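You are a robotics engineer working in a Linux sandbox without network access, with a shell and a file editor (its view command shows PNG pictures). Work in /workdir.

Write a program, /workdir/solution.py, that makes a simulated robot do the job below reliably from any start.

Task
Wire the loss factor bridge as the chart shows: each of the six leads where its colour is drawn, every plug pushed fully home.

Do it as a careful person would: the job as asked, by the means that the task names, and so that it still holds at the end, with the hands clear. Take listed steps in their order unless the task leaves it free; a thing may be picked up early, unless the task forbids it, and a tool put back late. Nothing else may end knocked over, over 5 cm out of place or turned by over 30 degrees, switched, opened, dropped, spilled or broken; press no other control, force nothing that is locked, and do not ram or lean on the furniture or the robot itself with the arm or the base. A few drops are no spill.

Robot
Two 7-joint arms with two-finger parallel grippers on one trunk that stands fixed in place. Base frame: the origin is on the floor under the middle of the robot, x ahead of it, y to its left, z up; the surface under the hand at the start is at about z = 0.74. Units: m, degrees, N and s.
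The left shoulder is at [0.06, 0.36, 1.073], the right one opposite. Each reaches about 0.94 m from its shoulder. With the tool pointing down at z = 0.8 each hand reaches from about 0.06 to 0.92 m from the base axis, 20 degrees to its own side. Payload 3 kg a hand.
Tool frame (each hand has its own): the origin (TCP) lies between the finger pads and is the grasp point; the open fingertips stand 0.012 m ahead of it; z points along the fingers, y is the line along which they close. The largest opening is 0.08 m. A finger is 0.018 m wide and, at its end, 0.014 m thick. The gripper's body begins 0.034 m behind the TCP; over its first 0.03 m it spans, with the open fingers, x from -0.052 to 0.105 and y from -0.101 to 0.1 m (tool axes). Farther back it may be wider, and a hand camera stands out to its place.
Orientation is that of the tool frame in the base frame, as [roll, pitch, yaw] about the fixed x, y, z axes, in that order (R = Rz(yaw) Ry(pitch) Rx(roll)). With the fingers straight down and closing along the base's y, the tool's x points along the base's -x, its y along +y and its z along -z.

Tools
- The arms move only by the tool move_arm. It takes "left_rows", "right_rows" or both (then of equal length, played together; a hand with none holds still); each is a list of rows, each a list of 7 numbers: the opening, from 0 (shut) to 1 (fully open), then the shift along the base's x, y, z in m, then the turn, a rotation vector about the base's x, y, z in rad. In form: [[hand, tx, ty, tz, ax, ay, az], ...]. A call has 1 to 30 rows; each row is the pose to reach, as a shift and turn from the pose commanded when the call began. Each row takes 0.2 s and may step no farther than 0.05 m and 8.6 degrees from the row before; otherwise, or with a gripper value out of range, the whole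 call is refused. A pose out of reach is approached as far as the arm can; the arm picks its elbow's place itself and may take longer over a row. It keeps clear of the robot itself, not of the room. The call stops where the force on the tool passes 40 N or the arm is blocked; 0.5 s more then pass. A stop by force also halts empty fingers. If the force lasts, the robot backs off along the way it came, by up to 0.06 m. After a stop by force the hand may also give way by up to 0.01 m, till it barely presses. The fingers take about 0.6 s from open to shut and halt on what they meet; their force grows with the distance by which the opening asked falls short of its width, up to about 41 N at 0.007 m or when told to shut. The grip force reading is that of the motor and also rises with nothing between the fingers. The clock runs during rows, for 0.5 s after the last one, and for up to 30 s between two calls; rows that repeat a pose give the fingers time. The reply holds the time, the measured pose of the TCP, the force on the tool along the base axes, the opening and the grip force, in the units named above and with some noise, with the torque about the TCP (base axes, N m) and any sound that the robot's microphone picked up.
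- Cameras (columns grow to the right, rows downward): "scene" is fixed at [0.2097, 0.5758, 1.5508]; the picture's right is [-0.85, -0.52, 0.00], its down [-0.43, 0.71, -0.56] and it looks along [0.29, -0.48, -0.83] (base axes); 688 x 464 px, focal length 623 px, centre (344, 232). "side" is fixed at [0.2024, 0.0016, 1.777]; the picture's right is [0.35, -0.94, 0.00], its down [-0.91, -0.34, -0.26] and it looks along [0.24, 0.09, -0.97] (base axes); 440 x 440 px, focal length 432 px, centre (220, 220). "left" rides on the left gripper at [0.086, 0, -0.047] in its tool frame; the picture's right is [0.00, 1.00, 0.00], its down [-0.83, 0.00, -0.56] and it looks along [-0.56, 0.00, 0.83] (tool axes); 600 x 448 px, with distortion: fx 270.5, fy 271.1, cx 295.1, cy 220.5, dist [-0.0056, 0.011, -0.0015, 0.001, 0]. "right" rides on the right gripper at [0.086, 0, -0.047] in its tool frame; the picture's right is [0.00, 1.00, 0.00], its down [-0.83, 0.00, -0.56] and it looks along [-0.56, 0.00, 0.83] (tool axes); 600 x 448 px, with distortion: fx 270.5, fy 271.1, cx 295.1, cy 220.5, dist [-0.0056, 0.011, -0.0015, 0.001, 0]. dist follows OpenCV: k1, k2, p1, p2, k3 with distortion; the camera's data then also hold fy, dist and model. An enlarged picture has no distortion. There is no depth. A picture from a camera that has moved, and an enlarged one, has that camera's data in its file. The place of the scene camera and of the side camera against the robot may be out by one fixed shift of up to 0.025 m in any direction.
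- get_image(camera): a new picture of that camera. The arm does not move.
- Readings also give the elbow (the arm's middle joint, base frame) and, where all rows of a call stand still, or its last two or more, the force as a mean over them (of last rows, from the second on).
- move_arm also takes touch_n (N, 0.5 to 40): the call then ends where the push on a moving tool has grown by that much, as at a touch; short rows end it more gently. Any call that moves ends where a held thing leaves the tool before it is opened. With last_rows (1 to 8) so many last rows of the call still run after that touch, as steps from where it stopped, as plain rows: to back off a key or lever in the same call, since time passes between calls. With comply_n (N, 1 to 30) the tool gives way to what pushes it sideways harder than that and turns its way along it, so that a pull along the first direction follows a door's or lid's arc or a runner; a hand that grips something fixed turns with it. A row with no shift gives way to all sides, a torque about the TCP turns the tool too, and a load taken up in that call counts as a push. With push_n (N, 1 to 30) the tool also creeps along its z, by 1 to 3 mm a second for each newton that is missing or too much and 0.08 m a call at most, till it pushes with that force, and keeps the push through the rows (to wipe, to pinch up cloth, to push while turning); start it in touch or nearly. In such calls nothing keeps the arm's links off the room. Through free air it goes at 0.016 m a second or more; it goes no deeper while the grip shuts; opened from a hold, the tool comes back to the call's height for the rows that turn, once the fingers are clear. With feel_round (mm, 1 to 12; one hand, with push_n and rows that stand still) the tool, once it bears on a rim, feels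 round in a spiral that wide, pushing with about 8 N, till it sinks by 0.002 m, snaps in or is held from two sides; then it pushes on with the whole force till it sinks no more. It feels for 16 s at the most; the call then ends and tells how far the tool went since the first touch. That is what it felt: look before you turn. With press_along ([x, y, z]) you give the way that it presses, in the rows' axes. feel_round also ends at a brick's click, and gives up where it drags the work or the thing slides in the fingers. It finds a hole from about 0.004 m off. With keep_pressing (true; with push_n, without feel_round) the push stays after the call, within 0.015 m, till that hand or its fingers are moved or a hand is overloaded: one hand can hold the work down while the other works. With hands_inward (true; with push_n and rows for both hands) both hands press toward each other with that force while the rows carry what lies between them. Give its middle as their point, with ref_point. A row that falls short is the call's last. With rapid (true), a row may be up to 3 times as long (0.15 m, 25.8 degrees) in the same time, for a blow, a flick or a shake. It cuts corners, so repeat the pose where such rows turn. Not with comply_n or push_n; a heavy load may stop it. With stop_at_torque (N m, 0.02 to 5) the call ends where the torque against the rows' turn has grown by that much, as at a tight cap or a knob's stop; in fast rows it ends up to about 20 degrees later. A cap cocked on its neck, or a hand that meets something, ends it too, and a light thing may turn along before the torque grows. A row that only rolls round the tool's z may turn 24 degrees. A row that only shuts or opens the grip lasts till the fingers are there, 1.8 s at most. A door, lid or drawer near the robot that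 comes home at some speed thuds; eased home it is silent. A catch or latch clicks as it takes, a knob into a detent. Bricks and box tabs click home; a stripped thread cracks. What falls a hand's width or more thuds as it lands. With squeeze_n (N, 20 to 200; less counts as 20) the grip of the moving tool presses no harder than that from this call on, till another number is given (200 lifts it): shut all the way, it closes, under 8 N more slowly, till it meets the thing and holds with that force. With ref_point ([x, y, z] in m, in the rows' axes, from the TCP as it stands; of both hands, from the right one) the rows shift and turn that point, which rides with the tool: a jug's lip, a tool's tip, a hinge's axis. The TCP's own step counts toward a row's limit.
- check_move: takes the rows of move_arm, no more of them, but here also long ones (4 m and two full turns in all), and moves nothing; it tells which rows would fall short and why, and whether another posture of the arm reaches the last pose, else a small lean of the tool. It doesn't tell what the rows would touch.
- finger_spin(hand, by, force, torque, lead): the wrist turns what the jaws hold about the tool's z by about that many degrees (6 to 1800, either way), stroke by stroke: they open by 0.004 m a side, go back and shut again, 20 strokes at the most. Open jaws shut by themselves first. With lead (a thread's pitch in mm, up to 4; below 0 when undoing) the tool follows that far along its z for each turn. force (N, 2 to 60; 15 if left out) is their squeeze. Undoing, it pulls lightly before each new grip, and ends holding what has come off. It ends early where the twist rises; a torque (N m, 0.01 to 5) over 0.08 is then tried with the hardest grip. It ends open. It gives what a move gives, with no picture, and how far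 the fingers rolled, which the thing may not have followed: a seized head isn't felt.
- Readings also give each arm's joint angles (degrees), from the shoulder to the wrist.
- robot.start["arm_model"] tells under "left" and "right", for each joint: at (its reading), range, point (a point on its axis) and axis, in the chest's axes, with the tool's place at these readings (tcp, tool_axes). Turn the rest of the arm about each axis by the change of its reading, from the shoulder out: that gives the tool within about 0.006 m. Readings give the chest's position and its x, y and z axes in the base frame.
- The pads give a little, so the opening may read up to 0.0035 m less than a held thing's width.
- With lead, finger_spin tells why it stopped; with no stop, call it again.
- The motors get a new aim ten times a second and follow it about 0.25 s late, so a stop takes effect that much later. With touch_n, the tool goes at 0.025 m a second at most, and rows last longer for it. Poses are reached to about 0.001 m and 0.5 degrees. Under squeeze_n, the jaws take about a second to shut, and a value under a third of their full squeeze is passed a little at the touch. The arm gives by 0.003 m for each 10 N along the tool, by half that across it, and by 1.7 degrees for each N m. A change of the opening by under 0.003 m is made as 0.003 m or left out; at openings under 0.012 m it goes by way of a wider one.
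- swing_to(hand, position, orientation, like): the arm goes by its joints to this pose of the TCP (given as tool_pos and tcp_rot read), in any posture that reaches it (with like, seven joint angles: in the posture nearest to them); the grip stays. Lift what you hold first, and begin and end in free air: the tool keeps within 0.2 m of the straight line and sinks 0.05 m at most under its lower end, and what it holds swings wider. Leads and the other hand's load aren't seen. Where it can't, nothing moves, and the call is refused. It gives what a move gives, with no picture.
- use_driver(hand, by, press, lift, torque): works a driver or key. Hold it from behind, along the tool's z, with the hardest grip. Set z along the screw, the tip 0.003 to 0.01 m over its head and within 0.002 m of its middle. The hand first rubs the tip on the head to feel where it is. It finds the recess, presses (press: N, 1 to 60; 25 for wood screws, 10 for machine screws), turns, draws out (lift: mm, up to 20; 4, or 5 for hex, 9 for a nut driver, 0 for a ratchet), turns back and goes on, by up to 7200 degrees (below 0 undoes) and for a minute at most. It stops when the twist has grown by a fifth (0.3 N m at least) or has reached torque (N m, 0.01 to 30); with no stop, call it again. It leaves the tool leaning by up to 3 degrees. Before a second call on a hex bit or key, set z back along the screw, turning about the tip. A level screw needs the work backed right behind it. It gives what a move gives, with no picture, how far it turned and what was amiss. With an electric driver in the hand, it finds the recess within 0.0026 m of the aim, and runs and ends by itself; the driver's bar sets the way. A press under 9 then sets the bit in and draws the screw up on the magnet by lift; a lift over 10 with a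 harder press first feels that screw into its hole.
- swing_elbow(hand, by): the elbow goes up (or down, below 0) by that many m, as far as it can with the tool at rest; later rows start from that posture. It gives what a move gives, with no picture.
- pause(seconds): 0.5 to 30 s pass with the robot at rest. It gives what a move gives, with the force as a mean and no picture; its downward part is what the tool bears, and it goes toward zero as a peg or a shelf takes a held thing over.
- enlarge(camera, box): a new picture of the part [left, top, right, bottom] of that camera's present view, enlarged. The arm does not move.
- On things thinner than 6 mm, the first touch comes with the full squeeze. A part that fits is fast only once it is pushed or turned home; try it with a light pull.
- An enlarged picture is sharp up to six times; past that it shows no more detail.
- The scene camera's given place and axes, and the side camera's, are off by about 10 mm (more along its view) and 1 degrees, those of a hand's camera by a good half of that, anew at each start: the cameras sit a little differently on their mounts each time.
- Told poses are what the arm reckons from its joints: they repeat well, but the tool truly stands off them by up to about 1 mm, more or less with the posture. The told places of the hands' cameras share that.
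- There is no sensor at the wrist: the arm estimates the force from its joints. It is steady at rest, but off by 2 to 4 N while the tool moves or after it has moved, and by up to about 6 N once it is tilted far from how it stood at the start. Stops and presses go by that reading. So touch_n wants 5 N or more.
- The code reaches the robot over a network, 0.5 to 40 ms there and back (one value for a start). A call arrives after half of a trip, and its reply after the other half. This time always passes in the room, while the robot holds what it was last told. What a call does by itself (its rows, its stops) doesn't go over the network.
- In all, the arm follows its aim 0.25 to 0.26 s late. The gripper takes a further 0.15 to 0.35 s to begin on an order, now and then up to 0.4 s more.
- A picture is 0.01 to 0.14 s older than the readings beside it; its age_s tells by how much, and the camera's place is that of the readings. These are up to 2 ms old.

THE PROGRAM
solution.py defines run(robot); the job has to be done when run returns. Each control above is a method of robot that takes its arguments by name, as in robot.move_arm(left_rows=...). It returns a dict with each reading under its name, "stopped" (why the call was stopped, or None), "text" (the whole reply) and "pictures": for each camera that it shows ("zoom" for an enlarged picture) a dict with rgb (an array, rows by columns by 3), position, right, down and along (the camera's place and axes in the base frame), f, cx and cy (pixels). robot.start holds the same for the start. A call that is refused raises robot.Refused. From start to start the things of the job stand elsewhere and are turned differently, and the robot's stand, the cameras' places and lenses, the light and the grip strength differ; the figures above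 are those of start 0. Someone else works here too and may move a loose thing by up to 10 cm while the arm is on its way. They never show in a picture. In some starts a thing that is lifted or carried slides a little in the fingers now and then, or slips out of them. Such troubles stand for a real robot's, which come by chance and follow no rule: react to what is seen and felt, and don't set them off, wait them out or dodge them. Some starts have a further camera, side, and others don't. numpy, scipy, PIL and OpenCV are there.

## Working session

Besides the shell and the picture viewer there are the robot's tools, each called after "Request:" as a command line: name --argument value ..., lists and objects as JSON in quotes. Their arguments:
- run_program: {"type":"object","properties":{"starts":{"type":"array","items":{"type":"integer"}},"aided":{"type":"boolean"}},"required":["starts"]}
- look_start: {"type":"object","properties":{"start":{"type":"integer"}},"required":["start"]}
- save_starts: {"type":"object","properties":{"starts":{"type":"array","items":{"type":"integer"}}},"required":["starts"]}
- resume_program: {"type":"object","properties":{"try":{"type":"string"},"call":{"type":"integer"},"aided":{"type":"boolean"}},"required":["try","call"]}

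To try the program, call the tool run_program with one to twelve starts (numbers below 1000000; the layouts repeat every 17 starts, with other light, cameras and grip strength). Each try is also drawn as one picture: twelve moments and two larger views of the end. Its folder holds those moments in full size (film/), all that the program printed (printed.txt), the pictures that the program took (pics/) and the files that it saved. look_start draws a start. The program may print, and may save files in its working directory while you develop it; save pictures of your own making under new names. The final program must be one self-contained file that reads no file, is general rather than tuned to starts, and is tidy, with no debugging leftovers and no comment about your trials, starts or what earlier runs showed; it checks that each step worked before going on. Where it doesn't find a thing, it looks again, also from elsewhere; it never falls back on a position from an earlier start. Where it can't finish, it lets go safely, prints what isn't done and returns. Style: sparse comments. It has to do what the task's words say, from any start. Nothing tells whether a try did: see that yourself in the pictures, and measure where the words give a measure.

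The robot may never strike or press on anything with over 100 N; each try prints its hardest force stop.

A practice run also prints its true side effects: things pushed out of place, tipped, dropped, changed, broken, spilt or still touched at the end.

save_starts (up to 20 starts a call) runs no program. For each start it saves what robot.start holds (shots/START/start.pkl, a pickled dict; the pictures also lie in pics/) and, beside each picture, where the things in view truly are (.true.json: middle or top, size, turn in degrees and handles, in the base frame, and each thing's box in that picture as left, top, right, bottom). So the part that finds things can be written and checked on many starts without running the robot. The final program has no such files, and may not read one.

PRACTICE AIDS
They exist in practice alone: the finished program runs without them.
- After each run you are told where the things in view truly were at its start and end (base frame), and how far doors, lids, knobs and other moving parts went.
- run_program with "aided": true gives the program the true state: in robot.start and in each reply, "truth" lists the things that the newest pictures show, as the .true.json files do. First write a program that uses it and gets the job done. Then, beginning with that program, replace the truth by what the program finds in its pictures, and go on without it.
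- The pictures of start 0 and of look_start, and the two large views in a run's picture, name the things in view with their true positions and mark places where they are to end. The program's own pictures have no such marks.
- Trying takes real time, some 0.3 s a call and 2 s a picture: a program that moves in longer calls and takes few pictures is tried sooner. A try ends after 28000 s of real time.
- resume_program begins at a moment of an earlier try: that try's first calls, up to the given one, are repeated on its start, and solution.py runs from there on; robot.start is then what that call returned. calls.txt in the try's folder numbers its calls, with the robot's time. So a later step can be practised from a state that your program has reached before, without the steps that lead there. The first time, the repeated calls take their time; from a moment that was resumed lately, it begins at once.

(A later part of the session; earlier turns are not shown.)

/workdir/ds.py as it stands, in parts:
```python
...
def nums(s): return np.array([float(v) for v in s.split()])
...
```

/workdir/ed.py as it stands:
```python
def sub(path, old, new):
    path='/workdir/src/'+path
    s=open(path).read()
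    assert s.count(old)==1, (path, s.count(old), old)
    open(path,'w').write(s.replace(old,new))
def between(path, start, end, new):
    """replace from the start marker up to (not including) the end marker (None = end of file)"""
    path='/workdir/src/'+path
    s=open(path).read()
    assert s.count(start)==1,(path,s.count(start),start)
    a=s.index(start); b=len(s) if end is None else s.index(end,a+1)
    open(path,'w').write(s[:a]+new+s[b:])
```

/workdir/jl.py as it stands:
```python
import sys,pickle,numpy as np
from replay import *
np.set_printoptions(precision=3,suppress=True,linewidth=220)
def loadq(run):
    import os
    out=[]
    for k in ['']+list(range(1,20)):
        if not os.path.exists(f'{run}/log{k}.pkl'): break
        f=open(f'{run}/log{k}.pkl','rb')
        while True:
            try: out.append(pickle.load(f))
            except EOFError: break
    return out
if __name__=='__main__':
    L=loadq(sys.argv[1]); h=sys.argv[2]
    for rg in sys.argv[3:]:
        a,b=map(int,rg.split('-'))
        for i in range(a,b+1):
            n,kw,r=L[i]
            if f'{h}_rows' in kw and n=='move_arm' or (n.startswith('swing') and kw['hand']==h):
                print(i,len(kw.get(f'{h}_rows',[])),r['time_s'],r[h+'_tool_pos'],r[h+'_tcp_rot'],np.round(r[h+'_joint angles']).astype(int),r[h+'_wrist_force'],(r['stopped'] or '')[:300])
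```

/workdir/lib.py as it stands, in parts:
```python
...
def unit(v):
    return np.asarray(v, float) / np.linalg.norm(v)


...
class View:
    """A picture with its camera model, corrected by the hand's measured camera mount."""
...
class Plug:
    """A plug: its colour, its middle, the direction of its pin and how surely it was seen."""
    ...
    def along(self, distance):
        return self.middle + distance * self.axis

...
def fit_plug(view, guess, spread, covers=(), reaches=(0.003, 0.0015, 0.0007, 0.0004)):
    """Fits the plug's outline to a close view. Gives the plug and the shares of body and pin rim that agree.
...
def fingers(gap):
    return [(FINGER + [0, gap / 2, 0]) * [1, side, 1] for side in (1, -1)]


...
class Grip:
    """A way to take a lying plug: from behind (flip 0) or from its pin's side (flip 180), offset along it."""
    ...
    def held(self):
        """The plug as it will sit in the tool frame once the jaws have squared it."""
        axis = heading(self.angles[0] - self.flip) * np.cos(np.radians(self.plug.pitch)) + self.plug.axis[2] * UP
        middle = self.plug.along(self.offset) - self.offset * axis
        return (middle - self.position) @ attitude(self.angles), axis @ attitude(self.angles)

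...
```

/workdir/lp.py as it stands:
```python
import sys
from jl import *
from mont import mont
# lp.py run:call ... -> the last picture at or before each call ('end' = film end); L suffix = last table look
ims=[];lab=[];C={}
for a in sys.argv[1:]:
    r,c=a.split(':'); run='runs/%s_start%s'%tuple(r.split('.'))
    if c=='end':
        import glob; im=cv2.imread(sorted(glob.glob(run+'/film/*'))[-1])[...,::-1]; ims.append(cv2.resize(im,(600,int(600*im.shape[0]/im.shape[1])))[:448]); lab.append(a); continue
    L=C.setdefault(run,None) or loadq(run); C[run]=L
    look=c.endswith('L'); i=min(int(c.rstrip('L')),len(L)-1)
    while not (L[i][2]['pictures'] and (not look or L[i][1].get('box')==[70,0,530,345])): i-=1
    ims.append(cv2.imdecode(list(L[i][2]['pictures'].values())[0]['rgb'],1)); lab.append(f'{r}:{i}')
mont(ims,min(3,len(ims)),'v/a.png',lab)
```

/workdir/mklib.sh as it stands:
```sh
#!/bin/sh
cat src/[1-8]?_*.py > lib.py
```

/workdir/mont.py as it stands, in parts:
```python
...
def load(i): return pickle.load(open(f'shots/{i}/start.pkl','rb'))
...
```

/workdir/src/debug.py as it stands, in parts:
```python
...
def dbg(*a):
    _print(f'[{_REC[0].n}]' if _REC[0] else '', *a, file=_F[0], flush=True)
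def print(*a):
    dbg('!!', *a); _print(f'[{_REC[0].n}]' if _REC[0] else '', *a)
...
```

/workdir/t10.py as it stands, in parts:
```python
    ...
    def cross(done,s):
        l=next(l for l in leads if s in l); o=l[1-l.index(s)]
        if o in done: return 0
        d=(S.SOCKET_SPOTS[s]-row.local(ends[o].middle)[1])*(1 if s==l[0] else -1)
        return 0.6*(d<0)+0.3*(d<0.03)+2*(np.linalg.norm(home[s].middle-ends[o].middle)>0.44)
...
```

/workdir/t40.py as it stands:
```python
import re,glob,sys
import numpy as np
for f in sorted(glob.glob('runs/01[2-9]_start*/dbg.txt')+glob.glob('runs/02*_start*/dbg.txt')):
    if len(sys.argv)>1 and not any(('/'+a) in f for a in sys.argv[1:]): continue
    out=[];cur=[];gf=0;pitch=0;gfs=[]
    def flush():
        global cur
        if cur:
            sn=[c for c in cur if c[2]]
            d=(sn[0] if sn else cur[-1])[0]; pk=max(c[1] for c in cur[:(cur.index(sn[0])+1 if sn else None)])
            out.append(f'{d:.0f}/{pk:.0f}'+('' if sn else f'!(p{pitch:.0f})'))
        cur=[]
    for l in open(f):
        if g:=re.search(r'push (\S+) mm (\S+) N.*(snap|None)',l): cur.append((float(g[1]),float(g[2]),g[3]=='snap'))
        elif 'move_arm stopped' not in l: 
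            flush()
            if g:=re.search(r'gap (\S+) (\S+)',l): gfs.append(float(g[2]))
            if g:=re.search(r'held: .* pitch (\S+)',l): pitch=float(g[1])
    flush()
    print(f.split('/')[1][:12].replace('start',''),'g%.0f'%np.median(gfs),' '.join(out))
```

```bash
cd /workdir; python sm.py 018 | cut -c1-560; python t40.py 018
```

```text
018_start18 65:S9l(-6,36,-15°>-14,42) 87:S11l(-7,30,-10°>-14,34) 110:P0l 150:P3l 191:P2l 239:S8r(-7,-3,-5°>-13,-8) 263:P6r 302:P5r 341:P4r 383:P8r 432:P10r 477:S1r(-10,-29,15°>-13,-6) 504:P7r 555:P1l 605:S11l(-14,35,5°>-26,3) 655:S9l(-19,34,45°>-13,9) 691:P11r 739:P9r(70°) N=12 [822! All six leads are wired.] real 1386 sim 1051.1
018_start20 64:S9l(-5,35,0°>-12,42) 87:S11l(-5,28,0°>-10,36) 110:P0l 163:P3r 214:P2l 259:S5l(-8,-4,-40°>-20,-4) sx3 298:P6l 339:P5l sx3 401:P10r 452:P4l 510:P8r(-95°) [574! the green plug did not go into socket 9] 588:P8r [646! the green plug did not go into socket 9] 683:P8r 739:S1l(-14,-30,5°>-14,4) 776:P7r(-65°) 827:P1l 875:S11l(-10,36,5°>-13,8) 912:S9l(-12,40,55°>-10,12) 946:P11r 1001:P9l N=12 [1090! All six leads are wired.] real 2058 sim 1409.5
018_start23 70:S9r(-16,34,-15°>-10,38) 115:S11r(-17,28,-15°>-12,32) 147:P0l 188:S3l(-10,19,-10°>-18,22) 210:P2l 255:T3l(-16,19,-40°>-19,24) <gap2.8> sx2 305:P6r [321! the black plug does not sit well in the fingers] sx3 372:P3r 436:P6r 478:P5r 516:P8r 557:P4r 608:P10r(-65°) 659:S1r(-7,-30,-10°>-25,2) 690:P7r 745:P1l 793:S11l(-11,32,-5°>-24,0) 842:S9l(-14,32,45°>-12,10) 876:P11r 924:P9r(70°) N=12 [1013! All six leads are wired.] real 1627 sim 1266.0
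018_start25 62:S9l(-12,36,-20°>-14,42) 84:S11l(-14,30,-20°>-14,34) 108:P0l 147:P3l 185:P2l 226:P8l 266:S6l(-12,4,-30°>-14,9) 291:P5l 332:P6l 372:P4l 440:P10r 498:S1r(0,-36,0°>-12,-6) 528:P7r 583:P1l 632:S11l(-14,34,0°>-26,3) 668:S9l(-20,34,45°>-14,9) 702:P11r 755:P9l(75°) N=12 [840! All six leads are wired.] real 1356 sim 1068.2
018_start32 70:S9r(-20,27,0°>-10,33) 116:S11r(-20,20,-5°>-14,14) 146:P0l 211:P3l 252:P2l 306:S6r(-19,-6,-65°>-20,9) 331:P5r 370:P4r 413:P10r 454:P8r 519:P6r 569:S1r(-9,-31,-15°>-26,2) 600:P7r 653:P1l(65°) 714:S9l(-10,33,15°>-12,-15) 719:<LIFT> 761:P9r 803:P11r N=12 [886! All six leads are wired.] real 1455 sim 1163.6
018_start43 sx6 94:S5r(-7,-4,0°>-19,-6) 124:P0l 165:P6l sx6 246:P3l 288:T2l(-2,3,-50°>-10,4) <0/22/0 c3> <gap3.0> 312:P2l 354:P5l 402:P4r 443:P8r 501:P10r s 555:T1r(0,-33,-15°>-10,-27) <gap3.2> 575:S1r(-8,-26,10°>-13,-4) 612:S1l(-13,-4,30°>-16,8) 645:P7r 696:P1l 747:S11l(-8,33,-30°>-13,9) 782:S9l(-5,39,35°>-22,-12) 787:<LIFT> 830:P11r 876:P9r(75°) N=12 [962! All six leads are wired.] real 1587 sim 1231.2
018_start48 63:S9l(-14,35,-35°>-14,42) 90:S11l(-18,29,-35°>-13,34) 115:P0l 155:P3l 194:P2l 235:P5l 276:T6l(-5,0,-20°>-14,0) <0/22/0 c4> <gap2.3> 297:T6l(-15,1,-45°>-18,8) <gap3.1> 333:P8r 381:P6l 431:P4r 493:P10r 548:S1l(-18,-31,-10°>-16,8) 585:P7r(-65°) 635:P1l 687:S11l(-13,34,0°>-26,3) 725:S9l(-20,34,45°>-13,9) 760:P11r 819:P9r(65°) N=12 [903! All six leads are wired.] real 1439 sim 1145.0
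018_start57 70:S9r(-16,34,-15°>-10,38) 115:S11r(-17,28,-15°>-12,32) 147:P0l 187:S3l(-10,19,-10°>-13,24) 209:P2l 254:P3l 305:P6r 346:P5r 385:P8r 426:P4r 475:P10r(-70°) 523:S1r(-7,-30,-10°>-25,2) 556:P7r 610:P1l 660:S11l(-12,32,0°>-24,0) 709:S9l(-16,31,45°>-12,10) 743:P11r 791:P9r(75°) N=12 [888! All six leads are wired.] real 1438 sim 1126.4
018_18 g43 14/14 14/19 13/16 13/11 13/14 15/17 15/15 14/14 14/12 13/17 13/10 13/14
018_20 g42 14/14 14/11 14/17 14/17 13/15 13/11 13/14 1/14!(p3) 2/15!(p3) 2/17!(p4) 2/15!(p3) 1/14!(p3) 1/17!(p4) 1/15!(p4) 2/16!(p4) 13/14 13/17 14/8 14/20 15/10
018_23 g34 14/19 14/18 15/19 14/18 13/16 14/16 13/17 14/18 14/20 13/16 14/16 20/24
018_25 g38 15/15 13/11 13/18 14/17 12/18 13/7 14/18 13/16 14/11 13/12 13/12 15/26
018_32 g29 14/16 13/16 13/10 13/13 14/16 14/16 14/14 14/17 13/11 13/16 14/19 15/19
018_43 g30 13/15 14/19 13/14 14/20 13/13 14/16 14/13 14/20 13/13 14/18 14/10 14/10
018_48 g27 14/15 14/16 14/16 13/12 14/19 13/15 14/13 13/17 14/12 13/17 13/9 14/11
018_57 g44 13/15 14/19 15/17 14/18 14/9 14/16 14/14 13/17 15/12 14/15 14/11 1/17!(p-2) 14/19
```

```bash
cd /workdir && f(){ awk -v a=$2 -v b=$3 '{n=substr($1,2)+0; if(n>=a&&n<=b)print}' runs/$1/dbg.txt | grep -v "move_arm stopped" | cut -c1-130; echo; }; f 018_start20 495 700 | head -70
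```

```text
[495] plan 0.06 [8] {}
[510] PLUG green [-0.218 -0.081] -95 -> 8 right
[511]    fit [ 0.41  -0.014  0.751] yaw -92.4 pitch -1.1 agree 0.65 1.00 score 1.62
[511]    grip ('RearGrip', 0, 35, 0, -0.006, 0.0022, False, 0.0) 0.0
[514]    gap 0.015 42.3 [-0.  0.  0.] [-1.2  0.6  0.5]
[528]    hole 2 [0.1 0.1 0. ]
[529]    held: along 0.6 across -0.6 up -0.2 yaw -0.2 pitch 3.0 agree 0.83 1.00
[531]    pre [-3.6  0.6  0.1] [-1.8  0.9 -1.2] [0.358, -0.448, 1.1729]
[532]    stage1 [ 1.3  0.7 -0.2] [-1.9  0.4 -1.6]
[533]       push 1.4 mm 7.0 N [1.4 0.8 0. ] [-8.8 -0.4 -0.6] None
[534]       push 1.4 mm 14.5 N [1.4 0.9 0.1] [-16.3  -3.3   0.3] None
[540]    hole 2 [-0.   0.1  0.5]
[541]    held: along 0.1 across 0.1 up 0.2 yaw 0.0 pitch 3.4 agree 0.80 1.00
[543]    pre [-3.1  0.6  0.7] [-0.1  0.7 -1.7] [0.358, -0.445, 1.1769]
[544]    stage1 [ 1.6  1.  -0.1] [-1.4 -0.4 -1. ]
[545]       push 1.7 mm 8.2 N [1.7 0.9 0. ] [-8.3 -1.5  0.6] None
[546]       push 1.8 mm 15.4 N [1.8 1.1 0.2] [-15.5  -4.3   1.4] None
[552]    hole 2 [ 0.5  0.4 -0.6]
[553]    held: along 0.2 across 0.0 up 0.0 yaw -0.1 pitch 3.7 agree 0.82 0.98
[555]    pre [-3.5 -0.7  0.6] [-2.1  1.4 -0.8] [0.3572, -0.4449, 1.18]
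[556]    stage1 [ 1.3  0.5 -0.4] [-1.9 -1.2  0.7]
[557]       push 1.3 mm 5.6 N [ 1.3  0.3 -0.2] [-7.7 -1.1 -1.5] None
[558]       push 1.3 mm 13.2 N [ 1.3  0.4 -0.1] [-15.3  -3.9   1.2] None
[559]       push 1.7 mm 17.0 N [ 1.7  1.1 -0.1] [-19.1  -4.3   1.9] None
[565]    hole 2 [ 0.4  0.  -0.5]
[566]    held: along -0.4 across -0.1 up -0.1 yaw -1.2 pitch 3.1 agree 0.86 1.00
[568]    pre [-3.3  0.   0.2] [-1.6 -0.3 -1.4] [0.3569, -0.4421, 1.1819]
[569]    stage1 [1.3 0.9 0. ] [-1.7  0.8 -0.1]
[570]       push 1.3 mm 6.8 N [1.3 0.9 0.2] [-8.4 -0.1  0.9] None
[571]       push 1.4 mm 12.8 N [1.4 1.  0.3] [-14.4  -2.4   1.5] None
[572]       push 1.5 mm 14.8 N [1.5 1.2 0.3] [-16.4  -3.8   1.7] None
[574] !! the green plug did not go into socket 9
[581] plan 0.12 [8] {}
[584] plan 0.11 [8] {}
[588] PLUG green [-0.124 -0.119] -30 -> 8 right
[589]    fit [ 0.504 -0.054  0.75 ] yaw -29.5 pitch -1.2 agree 0.87 1.00 score 1.63
[589]    grip ('RearGrip', 0, 35, 0, -0.006, 0.0022, False, 0.0) 0.0
[592]    gap 0.0153 42.2 [ 0. -0. -0.] [-0.6  1.4 -0.8]
[602]    hole 2 [ 0.7  0.4 -1.2]
[603]    held: along 0.9 across -0.6 up 1.8 yaw -0.4 pitch 3.3 agree 0.93 1.00
[605]    pre [-3.5 -0.1 -0.6] [-2.1 -0.4  0.4] [0.3587, -0.4491, 1.168]
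[606]    stage1 [1.2 0.2 0.4] [-2.2  0.9 -1.3]
[607]       push 1.3 mm 6.9 N [1.3 0.3 0.4] [-9.   0.3  0.1] None
[608]       push 1.4 mm 14.1 N [1.4 0.5 0.4] [-16.2  -2.1   0.4] None
[614]    hole 2 [ 0.4  0.2 -0.4]
[615]    held: along -0.3 across 0.1 up -0.1 yaw -0.2 pitch 3.5 agree 0.97 1.00
[617]    pre [-2.4  0.2  0.1] [ 0.4  0.3 -1.4] [0.3579, -0.4481, 1.1721]
[618]    stage1 [1.1 0.4 0.1] [-2.6 -0.2  0.2]
[619]       push 1.2 mm 10.5 N [ 1.2  0.8 -0. ] [-10.1  -2.1   1. ] None
[620]       push 1.4 mm 16.8 N [1.4 0.9 0.1] [-16.4  -4.    1.5] None
[626]    hole 2 [ 0.7  0.4 -1.2]
[627]    held: along -0.1 across 0.2 up -0.1 yaw -0.2 pitch 4.2 agree 0.96 1.00
[629]    pre [-2.8 -0.2 -0.5] [-0.5  0.1 -0.8] [0.3581, -0.4449, 1.176]
[630]    stage1 [ 0.8  0.8 -0.4] [-0.7  1.5  1.5]
[631]       push 0.9 mm 7.3 N [ 0.9  0.7 -0.3] [-7.8  0.7  2.5] None
[632]       push 1.0 mm 15.1 N [ 1.   0.9 -0.6] [-15.6  -3.2   1.8] None
[638]    hole 2 [ 0.4  0.2 -0.2]
[639]    held: along -0.0 across -0.2 up -0.5 yaw -0.2 pitch 4.1 agree 0.98 1.00
[641]    pre [-3.4 -0.1 -0.1] [-1.5  0.3 -2.1] [0.3579, -0.4441, 1.1771]
[642]    stage1 [ 1.3  1.2 -0. ] [-3.  -2.  -0.4]
[643]       push 1.4 mm 9.2 N [1.4 1.2 0.1] [-10.7  -2.2   0.4] None
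[644]       push 1.8 mm 15.5 N [ 1.8  1.2 -0.2] [-17.   -4.2  -0.6] None
[646] !! the green plug did not go into socket 9
[654] plan 0.07 [8] {}
[670] plan 0.00 [8] {}
[683] PLUG green [-0.225 -0.147] -40 -> 8 right
[684]    fit [ 0.402 -0.081  0.748] yaw -38.5 pitch -1.1 agree 1.00 1.00 score 1.61
[684]    grip ('RearGrip', 0, 35, 0, -0.006, 0.0022, False, 0.0) 0.0
[687]    gap 0.0147 41.8 [-0.  0.  0.] [-1.6  1.   0.3]
[698]    hole 2 [ 0.3  0.1 -0.6]
```

```bash
cd /workdir && cat src/30_plugs.py | sed -n 1,150p; sed -n '/^def find_ring/,/^def /p' src/20_sockets.py; python lp.py 018.20:526 018.20:528 018.20:529 018.20:603 018.20:698 018.20:699; grep -A6 "^\[69[89]\]" runs/018_start20/dbg.txt | cut -c1-120 | head -8
```

```text
def lathe(profile, sides):
    """Corners of a prism-like body along x, from (x, half width across flats) in mm; it lies on a flat."""
    turn = (np.arange(sides) + 0.5) * 2 * np.pi / sides
    rim = np.stack([np.cos(turn), np.sin(turn)], 1) / np.cos(np.pi / sides)
    return np.array([[x, *(half * corner)] for x, half in profile for corner in rim]) / 1000


def block(xs, ys, zs):
    return np.array(list(itertools.product(xs, ys, zs)), float)


PLUG_RADIUS, PIN_TIP, PIN_LENGTH, PLUG_TAIL = 0.00785, 0.030, 0.014, -0.029
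PLUG_BODY = lathe([(16, 6.75), (14.7, 7.85), (-14.8, 7.85), (-20, 5.5)], 8)
PLUG_PIN = lathe([(16, 1.92), (27.5, 1.92), (29, 1.55), (30, 0.7)], 16)
PLUG_SLEEVE = lathe([(-20, 4.3), (-29, 3.0)], 16)


class Plug:
    """A plug: its colour, its middle, the direction of its pin and how surely it was seen."""

    def __init__(self, colour, middle, axis, score=1.5):
        self.colour, self.middle, self.axis, self.score = colour, np.array(middle, float), unit(axis), score
        self.yaw = yaw_of(self.axis)
        self.pitch = float(np.degrees(np.arcsin(self.axis[2])))
        self.across = heading(self.yaw + 90)

    def along(self, distance):
        return self.middle + distance * self.axis

    def distance(self, other):
        return float(np.linalg.norm((self.middle - other.middle)[:2]))

    def overlaps(self, other):
        mine, theirs = (plug.middle[:2] + np.outer((-0.014, -0.007, 0, 0.007, 0.012), plug.axis[:2]) for plug in (self, other))
        return np.linalg.norm(mine[:, None] - theirs, axis=2).min() < 0.011

    def world(self, points):
        return self.middle + points @ np.stack([self.axis, self.across, np.cross(self.axis, self.across)])

    def moved(self, change):
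        shift = change[0] * self.axis + change[1] * self.across + change[2] * UP
        pitch = np.radians(self.pitch) + change[4]
        axis = np.cos(pitch) * heading(self.yaw + np.degrees(change[3])) + np.sin(pitch) * UP
        return Plug(self.colour, self.middle + shift, axis)


def colour_layers(rgb, grey):
    """For each lead colour but black how surely each pixel shows it, from 0 to 1; gold pins count as yellow."""
    rgb = (rgb * (grey.mean() / np.maximum(grey, 1))).astype(np.float32)
    hue = cv2.cvtColor(rgb / 255, cv2.COLOR_RGB2HSV)[..., 0]
    chroma = np.ptp(rgb, axis=2)
    vivid = np.clip((chroma / np.maximum(rgb.max(2), 0.6 * grey.mean()) - 0.2) / 0.2, 0, 1)
    bands = {"red": (hue > 330) | (hue < 18), "yellow": (hue >= 18) & (hue < 75),
             "green": (hue >= 90) & (hue < 180), "blue": (hue >= 190) & (hue < 260)}
    return {colour: band * vivid * np.clip(chroma / (1 + cv2.dilate(chroma * band, disc(3))) / 0.3 - 1.1, 0, 1)
            for colour, band in bands.items()}, vivid


def shadow_of(view, bodies, shape):
    """The pixels that convex bodies cover."""
    mask = np.zeros(shape[:2], np.uint8)
    for corners in bodies:
        corners = corners[view.depth(corners) > 0.005]
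        if len(corners) > 2:
            cv2.fillConvexPoly(mask, cv2.convexHull(np.clip(view.project(corners), -9e3, 9e3).astype(np.int32)), 1)
    return mask


def outline(view, plug, hidden):
    """Points of the plug's outline in its own frame, with their outward directions in the picture."""
    parts = (PLUG_BODY, PLUG_PIN, PLUG_SLEEVE)
    flat = [view.project(plug.world(part)).astype(np.float32) for part in parts]
    hulls = [cv2.convexHull(uv, returnPoints=False)[:, 0] for uv in flat]
    scale = view.focal[0] / view.depth(plug.middle)
    points, normals, pins = [], [], []
    for n, (part, uv, hull) in enumerate(zip(parts, flat, hulls)):
        others = [flat[m][hulls[m]] for m in range(3) if m != n and (n != 1 or m != 0)]
        ends = list(zip(hull, np.roll(hull, -1)))
        lengths = np.cumsum([0] + [np.linalg.norm(uv[b] - uv[a]) for a, b in ends])
        for at in np.arange(0, lengths[-1], 0.0005 * scale):
            k = np.searchsorted(lengths, at, "right") - 1
            (a, b), share = ends[k], (at - lengths[k]) / (lengths[k + 1] - lengths[k])
            point, pixel = part[a] + share * (part[b] - part[a]), uv[a] + share * (uv[b] - uv[a])
            normal = unit([uv[b][1] - uv[a][1], uv[a][0] - uv[b][0]])
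            col, line = np.round(pixel + 0.0005 * scale * normal).astype(int)
            if (not (3 < col < hidden.shape[1] - 4 and 3 < line < hidden.shape[0] - 4) or hidden[line, col]
                    or (n == 1 and point[0] < 0.019) or (n == 2 and point[0] < PLUG_TAIL + 0.001)
                    or any(cv2.pointPolygonTest(o, tuple(map(float, pixel)), True) > -0.0004 * scale for o in others)):
                continue
            points.append(point)
            normals.append(normal)
            pins.append(n == 1)
    return np.array(points), np.array(normals), np.array(pins)


def edge_images(view, colour):
    """Two pictures that fall off sharply at the rim of the plug's body and of its pin."""
    rgb = cv2.GaussianBlur(view.rgb.astype(np.float32), (0, 0), 0.7)
    r, g, b = np.moveaxis(rgb / np.maximum(np.median(rgb.mean(2)), 30), 2, 0)
    gold = (r + g) / 2 - b - np.abs(r - 1.25 * g) / 2
    body = {"red": r - g, "green": g - r, "blue": b - r, "yellow": gold, "black": -(r + g + b) / 3}[colour]
    return body, gold


def edges_near(images, pixels, normals, pins, reach):
    """The offset in pixels of the sharpest outward fall along each normal, and its strength."""
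    ticks = np.arange(-reach - 1.5, reach + 1.6, 0.25)
    lines = (pixels[:, None] + ticks[None, :, None] * normals[:, None]).astype(np.float32)
    body, pin = (cv2.remap(image, lines[..., 0], lines[..., 1], cv2.INTER_CUBIC, borderMode=cv2.BORDER_REPLICATE)
                 for image in images)
    profile = np.where(pins[:, None], pin, body)
    fall = ndimage.gaussian_filter1d(profile[:, :-8] - profile[:, 8:], 1.5, axis=1)
    ticks = ticks[4:-4]
    best = np.clip((fall * (1 - 0.4 * np.abs(ticks) / (reach + 1))).argmax(1), 1, len(ticks) - 2)
    before, peak, after = (fall[np.arange(len(best)), best + k] for k in (-1, 0, 1))
    nudge = np.clip(0.5 * (before - after) / np.minimum(before - 2 * peak + after, -1e-6), -2, 2)
    return ticks[best] + 0.25 * nudge, peak


def fit_plug(view, guess, spread, covers=(), reaches=(0.003, 0.0015, 0.0007, 0.0004)):
    """Fits the plug's outline to a close view. Gives the plug and the shares of body and pin rim that agree.

    spread is how far the guess may be off: along, across and up in m, in yaw and pitch in radians.
    """
    images, hidden = edge_images(view, guess.colour), shadow_of(view, covers, view.rgb.shape)
    scale = view.focal[0] / view.depth(guess.middle)
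    change, spread = np.zeros(5), np.array(spread)
    for reach in np.repeat(reaches, 2):
        plug = guess.moved(change)
        points, normals, pins = outline(view, plug, hidden)
        if len(points) < 20:
            return guess, 0.0, 0.0
        pixels = view.project(plug.world(points))
        offsets, strengths = edges_near(images, pixels, normals, pins, max(reach * scale, 2.0))
        found = pixels + offsets[:, None] * normals
        weights = np.clip((strengths - 0.02) / 0.08, 0, 1)
        noise = max(reach / 4, 0.4 / scale)

        def misses(x):
            return ((view.project(guess.moved(x).world(points)) - found) * normals).sum(1) / scale

        def residuals(x):
            scaled = misses(x) / noise
            return np.r_[0.5 * weights * np.sign(scaled) * np.sqrt(np.log1p(scaled ** 2)), x / spread]

        change = least_squares(residuals, change, x_scale=spread, max_nfev=12).x
    agree = (np.abs(misses(change)) < max(0.00025, 0.8 / scale)) & (weights > 0.3)
    return guess.moved(change), float(agree[~pins].mean()), float(agree[pins].mean()) if pins.any() else 0.0
def find_ring(view, guess, inward, reach):
    """The pixel of the bright ring round a socket's hole within reach of the guess, or None."""
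    pitch = 0.00015
    if unit(guess - view.position) @ inward < 0.3 or not view.sees(guess, 8):
        return None
    across = np.cross(inward, UP)
    half, search = 30, int(reach / pitch)
    ticks = np.arange(-half - search, half + search + 1) * pitch
    patch = view.sample(guess + ticks[None, :, None] * across - ticks[:, None, None] * UP)
    radius = np.hypot(*np.meshgrid(*[np.arange(-half, half + 1) * pitch] * 2))
    ring = np.exp(-((radius - 0.0028) / 0.0004) ** 2) - 0.5 * (radius < 0.0023)
    score = cv2.matchTemplate(patch.min(2).astype(np.float32), ring.astype(np.float32), cv2.TM_CCOEFF_NORMED)
    _, best, _, (col, line) = cv2.minMaxLoc(score)
    if best < 0.6 or not (0 < col < 2 * search and 0 < line < 2 * search):
        return None
    place = guess + (col - search) * pitch * across - (line - search) * pitch * UP
    return view.project(place) if view.sees(place, 6) else None


def ring_sightings(views, row, reach):
[698]    hole 2 [ 0.3  0.1 -0.6]
[699]    held: along 0.2 across -0.1 up -0.9 yaw -0.8 pitch -0.8 agree 1.00 1.00
[701]    pre [-2.7  0.2  0.1] [-1.6  0.2 -0.2] [0.3592, -0.4521, 1.1679]
[702]    stage1 [4.7 0.1 0.2] [-7.4  1.9  0.6]
[703]       push 7.8 mm 6.0 N [7.8 0.3 0.3] [-7.6  0.2  0.7] None
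[704]       push 8.8 mm 10.5 N [ 8.8  0.1 -0.1] [-12.1  -1.8  -1.7] None
[705]       push 10.3 mm 14.1 N [10.3  0.4  0.1] [-15.7  -2.6   1.2] None
[706]       push 11.6 mm 13.7 N [11.6  0.4  0.4] [-15.3  -4.8  -1. ] None
```

View /workdir/v/a.png

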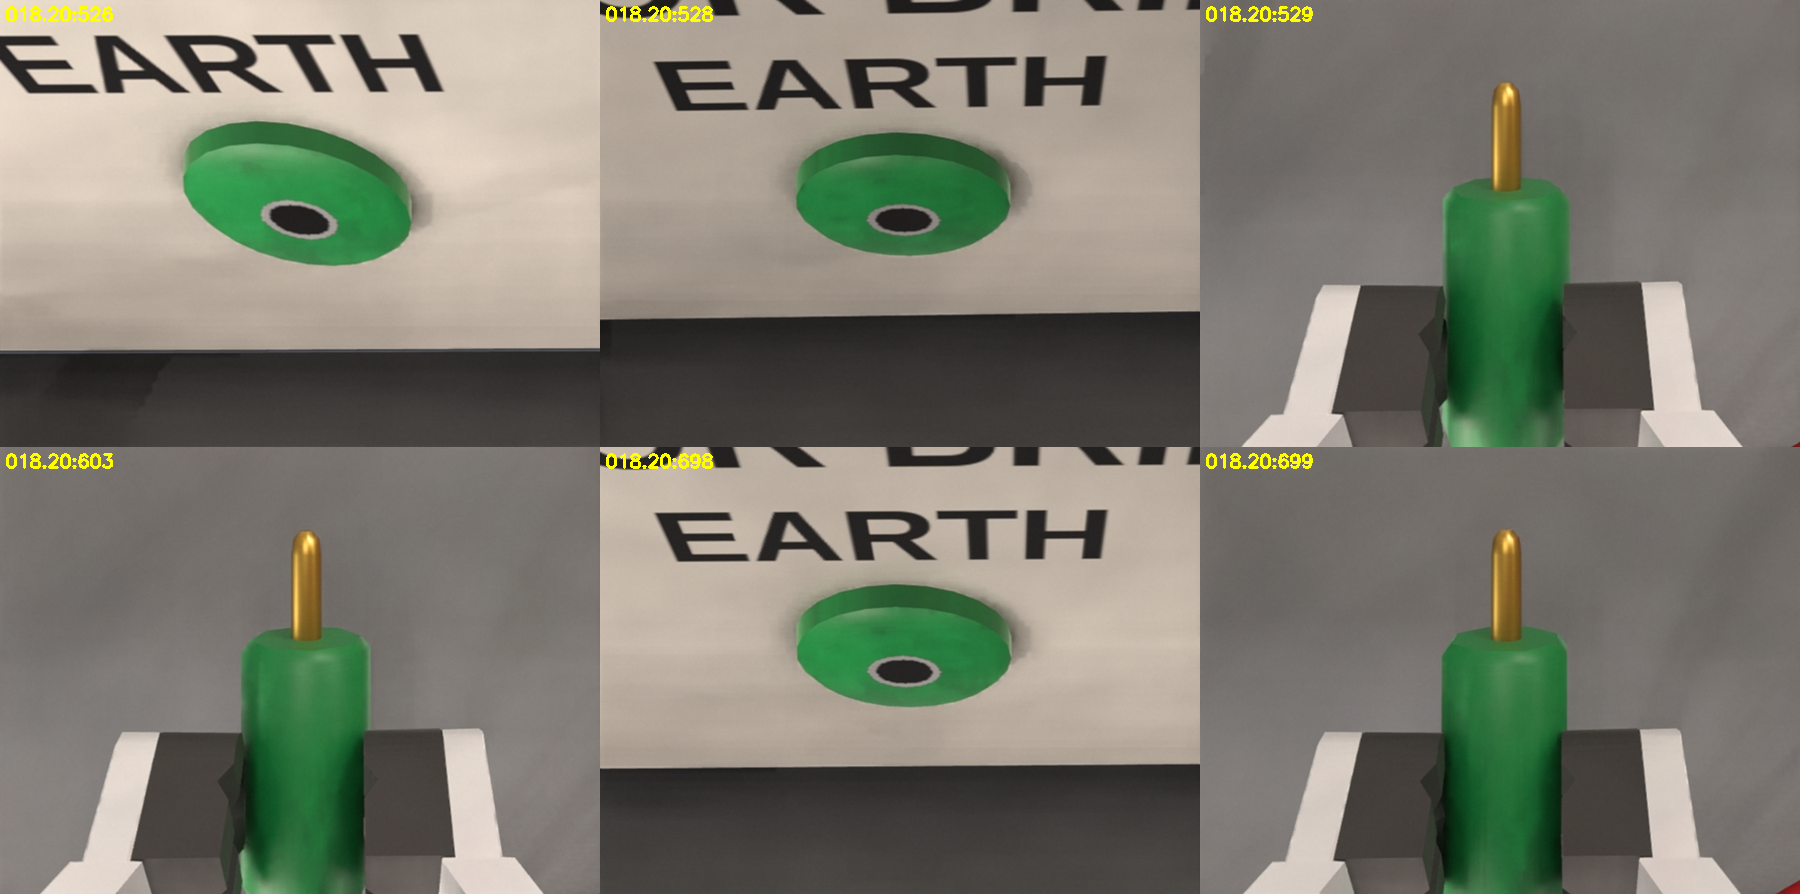

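```bash
cd /workdir && cat > e52.py <<'E'
from ed import *
sub('30_plugs.py','''    """A plug: its colour, its middle, the direction of its pin and how surely it was seen."""

    def __init__(self, colour, middle, axis, score=1.5):
        self.colour, self.middle, self.axis, self.score = colour, np.array(middle, float), unit(axis), score
''','''    """A plug: its colour, its middle, the direction of its pin, how surely it was seen and its roll off a flat."""

    def __init__(self, colour, middle, axis, score=1.5, roll=0.0):
        self.colour, self.middle, self.axis = colour, np.array(middle, float), unit(axis)
        self.score, self.roll = score, roll
''')
sub('30_plugs.py','''        return self.middle + points @ np.stack([self.axis, self.across, np.cross(self.axis, self.across)])
''','''        side = np.cos(self.roll) * self.across + np.sin(self.roll) * np.cross(self.axis, self.across)
        return self.middle + points @ np.stack([self.axis, side, np.cross(self.axis, side)])
''')
sub('30_plugs.py','return Plug(self.colour, self.middle + shift, axis)','return Plug(self.colour, self.middle + shift, axis, roll=self.roll)')
E
python e52.py && ./mklib.sh && cat > mkheld.py <<'E'
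# collects the pictures of held plugs with the outcome of the push
import sys,re,glob,pickle,numpy as np
from jl import loadq
from ds import nums
for run in sorted(sum((glob.glob(f'runs/{a}_start*') for a in sys.argv[1:]),[])):
    L=loadq(run); mounts={}; out=[]; cur=None
    for l in open(run+'/dbg.txt'):
        if g:=re.match(r'\[\d+\] (left|right) \d+ \S+ \[(.*?)\] \[(.*?)\] \[(.*?)\]',l): mounts[g[1]]=np.r_[np.radians(nums(g[2])),nums(g[3])/1000]
        if g:=re.search(r'PLUG (\w+) .*-> (\d+) (\w+)',l): colour,sock,hand=g[1],int(g[2]),g[3]; k=0
        if g:=re.search(r'fit .* pitch (\S+)',l): pitch=float(g[1])
        if g:=re.search(r"grip \('RearGrip', 0, 35, (\S+), (\S+), (\S+),",l): off,cl=float(g[2]),float(g[3])
        if g:=re.match(r'\[(\d+)\] +held: (.*)',l):
            i=int(g[1]); j=i
            while hand+'_finger_gap' not in L[j][2]: j-=1
            q=L[j][2]; cur=dict(run=run[5:].replace('_start','.'),call=i,pic=L[i][2]['pictures']['zoom'],mount=mounts[hand],pos=q[hand+'_tool_pos'],rot=q[hand+'_tcp_rot'],gap=q[hand+'_finger_gap'],colour=colour,sock=sock,hand=hand,pitch=pitch,off=off,cl=cl,k=k,text=g[2],push=[]); out.append(cur); k+=1
        if (g:=re.search(r'push (\S+) mm (\S+) N \[(.*?)\] \[(.*?)\]',l)) and cur: cur['push'].append((float(g[1]),float(g[2]),nums(g[3]),nums(g[4])))
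        if 'seated' in l: cur=None
    pickle.dump(out,open('held/'+run[5:]+'.pkl','wb')); print(run,len(out))
E
mkdir -p held && python mkheld.py 017 018 | tr '\n' ' '
cat > t42.py <<'E'
import lib as S, numpy as np, cv2, pickle, glob, sys
from scipy.spatial.transform import Rotation
np.set_printoptions(precision=2,suppress=True,linewidth=200)
def items(p):
    for f in sorted(glob.glob(f'held/{p}.pkl')): yield from pickle.load(open(f,'rb'))
def setup(d):
    v=S.View(dict(d['pic'],rgb=cv2.imdecode(d['pic']['rgb'],1)),d['mount']); R=Rotation.from_euler('xyz',d['rot'],degrees=True).as_matrix()
    p=S.Plug(d['colour'],[0,0,S.LYING_Z],[np.cos(np.radians(d['pitch'])),0,np.sin(np.radians(d['pitch']))]); h=S.Grip(p,0,35,0,d['off'],d['cl']).held()
    cov=[np.array(d['pos'])+part@R.T for part in (*S.fingers(d['gap']),S.PALM)]
    return v,S.Plug(d['colour'],d['pos']+R@h[0],R@h[1]),cov
if __name__=='__main__':
  for d in items(sys.argv[1]):
    v,g,cov=setup(d); res=[]
    for roll in (-22.5,-15,-7.5,0,7.5,15):
        g.roll=np.radians(roll); p,b,pin=S.fit_plug(v,g,(0.004,0.001,0.003,0.02,0.08),cov); res.append((b,pin,(p.along(.03)-g.along(.03))[2]*1000,p.pitch))
    res=np.array(res); P=d['push']
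    print(d['call'],d['colour'][:3],d['k'],'MISS' if not P or P[-1][0]<5 else 'hit ','b',res[:,0],'tip',res[:,2].round(1),'p0 %.0f'%res[3,3],'gap %.1f'%(d['gap']*1000))
E
python t42.py 018_start20
```

```text
runs/017_start23 8 runs/017_start24 12 runs/017_start40 13 runs/017_start41 12 runs/018_start18 12 runs/018_start20 20 runs/018_start23 13 runs/018_start25 12 runs/018_start32 12 runs/018_start43 12 runs/018_start48 12 runs/018_start57 13 125 red 0 hit  b [0.92 0.94 0.93 1.   0.85 0.89] tip [-5.9 -5.3 -2.5 -0.1 -1.9 -5.2] p0 -1 gap 14.7
178 red 0 hit  b [0.86 0.89 0.95 1.   0.81 0.87] tip [-6.5 -6.  -4.1 -0.2 -0.7 -5.1] p0 -1 gap 14.7
230 bla 0 hit  b [0.84 0.84 0.9  0.92 0.88 0.82] tip [-4.9 -4.3 -1.3  0.8 -0.6 -4. ] p0 -1 gap 14.7
312 bla 0 hit  b [0.84 0.87 0.95 0.91 0.89 0.85] tip [-5.2 -4.5 -1.8  0.9 -0.1 -3.7] p0 -1 gap 14.7
355 gre 0 hit  b [0.89 0.89 0.92 1.   0.85 0.89] tip [-5.3 -4.8 -2.1  0.4 -1.2 -4.6] p0 -0 gap 14.7
415 red 0 hit  b [0.87 0.9  0.93 1.   0.85 0.89] tip [-6.9 -6.4 -4.4 -0.5 -0.9 -5.3] p0 -1 gap 14.7
470 red 0 hit  b [0.9  0.92 0.88 1.   0.84 0.88] tip [-6.6 -6.  -3.2 -0.6 -2.2 -5.9] p0 -0 gap 14.7
529 gre 0 MISS b [1.   0.91 0.81 0.81 0.98 1.  ] tip [-4.  -4.5 -2.5  2.   2.1 -2.1] p0 3 gap 15.1
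541 gre 1 MISS b [0.98 0.9  0.84 0.81 0.98 1.  ] tip [-3.9 -4.3 -2.4  2.1  2.1 -2. ] p0 3 gap 15.1
553 gre 2 MISS b [0.98 0.91 0.84 0.8  0.98 1.  ] tip [-3.7 -4.3 -2.4  2.2  2.2 -1.8] p0 3 gap 15.1
566 gre 3 MISS b [0.97 0.92 0.83 0.84 0.97 1.  ] tip [-3.9 -4.4 -2.3  1.8  2.2 -2.2] p0 2 gap 15.2
603 gre 0 MISS b [0.92 1.   1.   0.93 0.83 0.83] tip [-2.3 -1.7 -0.2  4.   4.  -0.5] p0 3 gap 15.3
615 gre 1 MISS b [0.92 1.   1.   0.96 0.86 0.81] tip [-2.3 -1.8 -0.2  3.9  3.7 -0.6] p0 3 gap 15.3
627 gre 2 MISS b [0.9  1.   1.   0.98 0.62 0.81] tip [-2.3 -1.7  0.1  3.8  0.1 -0.5] p0 4 gap 15.2
639 gre 3 MISS b [0.9  0.98 1.   0.95 0.61 0.8 ] tip [-2.6 -1.8 -0.2  3.5 -0.  -1. ] p0 3 gap 15.2
699 gre 0 hit  b [0.84 0.89 0.93 1.   0.81 0.89] tip [-7.  -6.5 -4.6 -0.8 -1.3 -5.9] p0 -1 gap 14.7
792 blu 0 hit  b [0.89 0.9  0.95 1.   0.81 0.88] tip [-6.5 -6.2 -4.3 -0.3 -0.6 -5.1] p0 -0 gap 14.7
844 blu 0 hit  b [0.92 0.9  0.9  1.   0.85 0.89] tip [-6.1 -5.6 -2.9 -0.3 -1.7 -5.3] p0 -1 gap 14.7
965 yel 0 hit  b [0.88 0.88 0.93 1.   0.76 0.84] tip [-6.1 -5.8 -3.6  0.3 -0.1 -4.6] p0 -0 gap 14.7
1017 yel 0 hit  b [0.89 0.95 0.93 1.   0.85 0.89] tip [-6.5 -5.8 -3.3 -0.4 -1.5 -5.2] p0 1 gap 14.7
```

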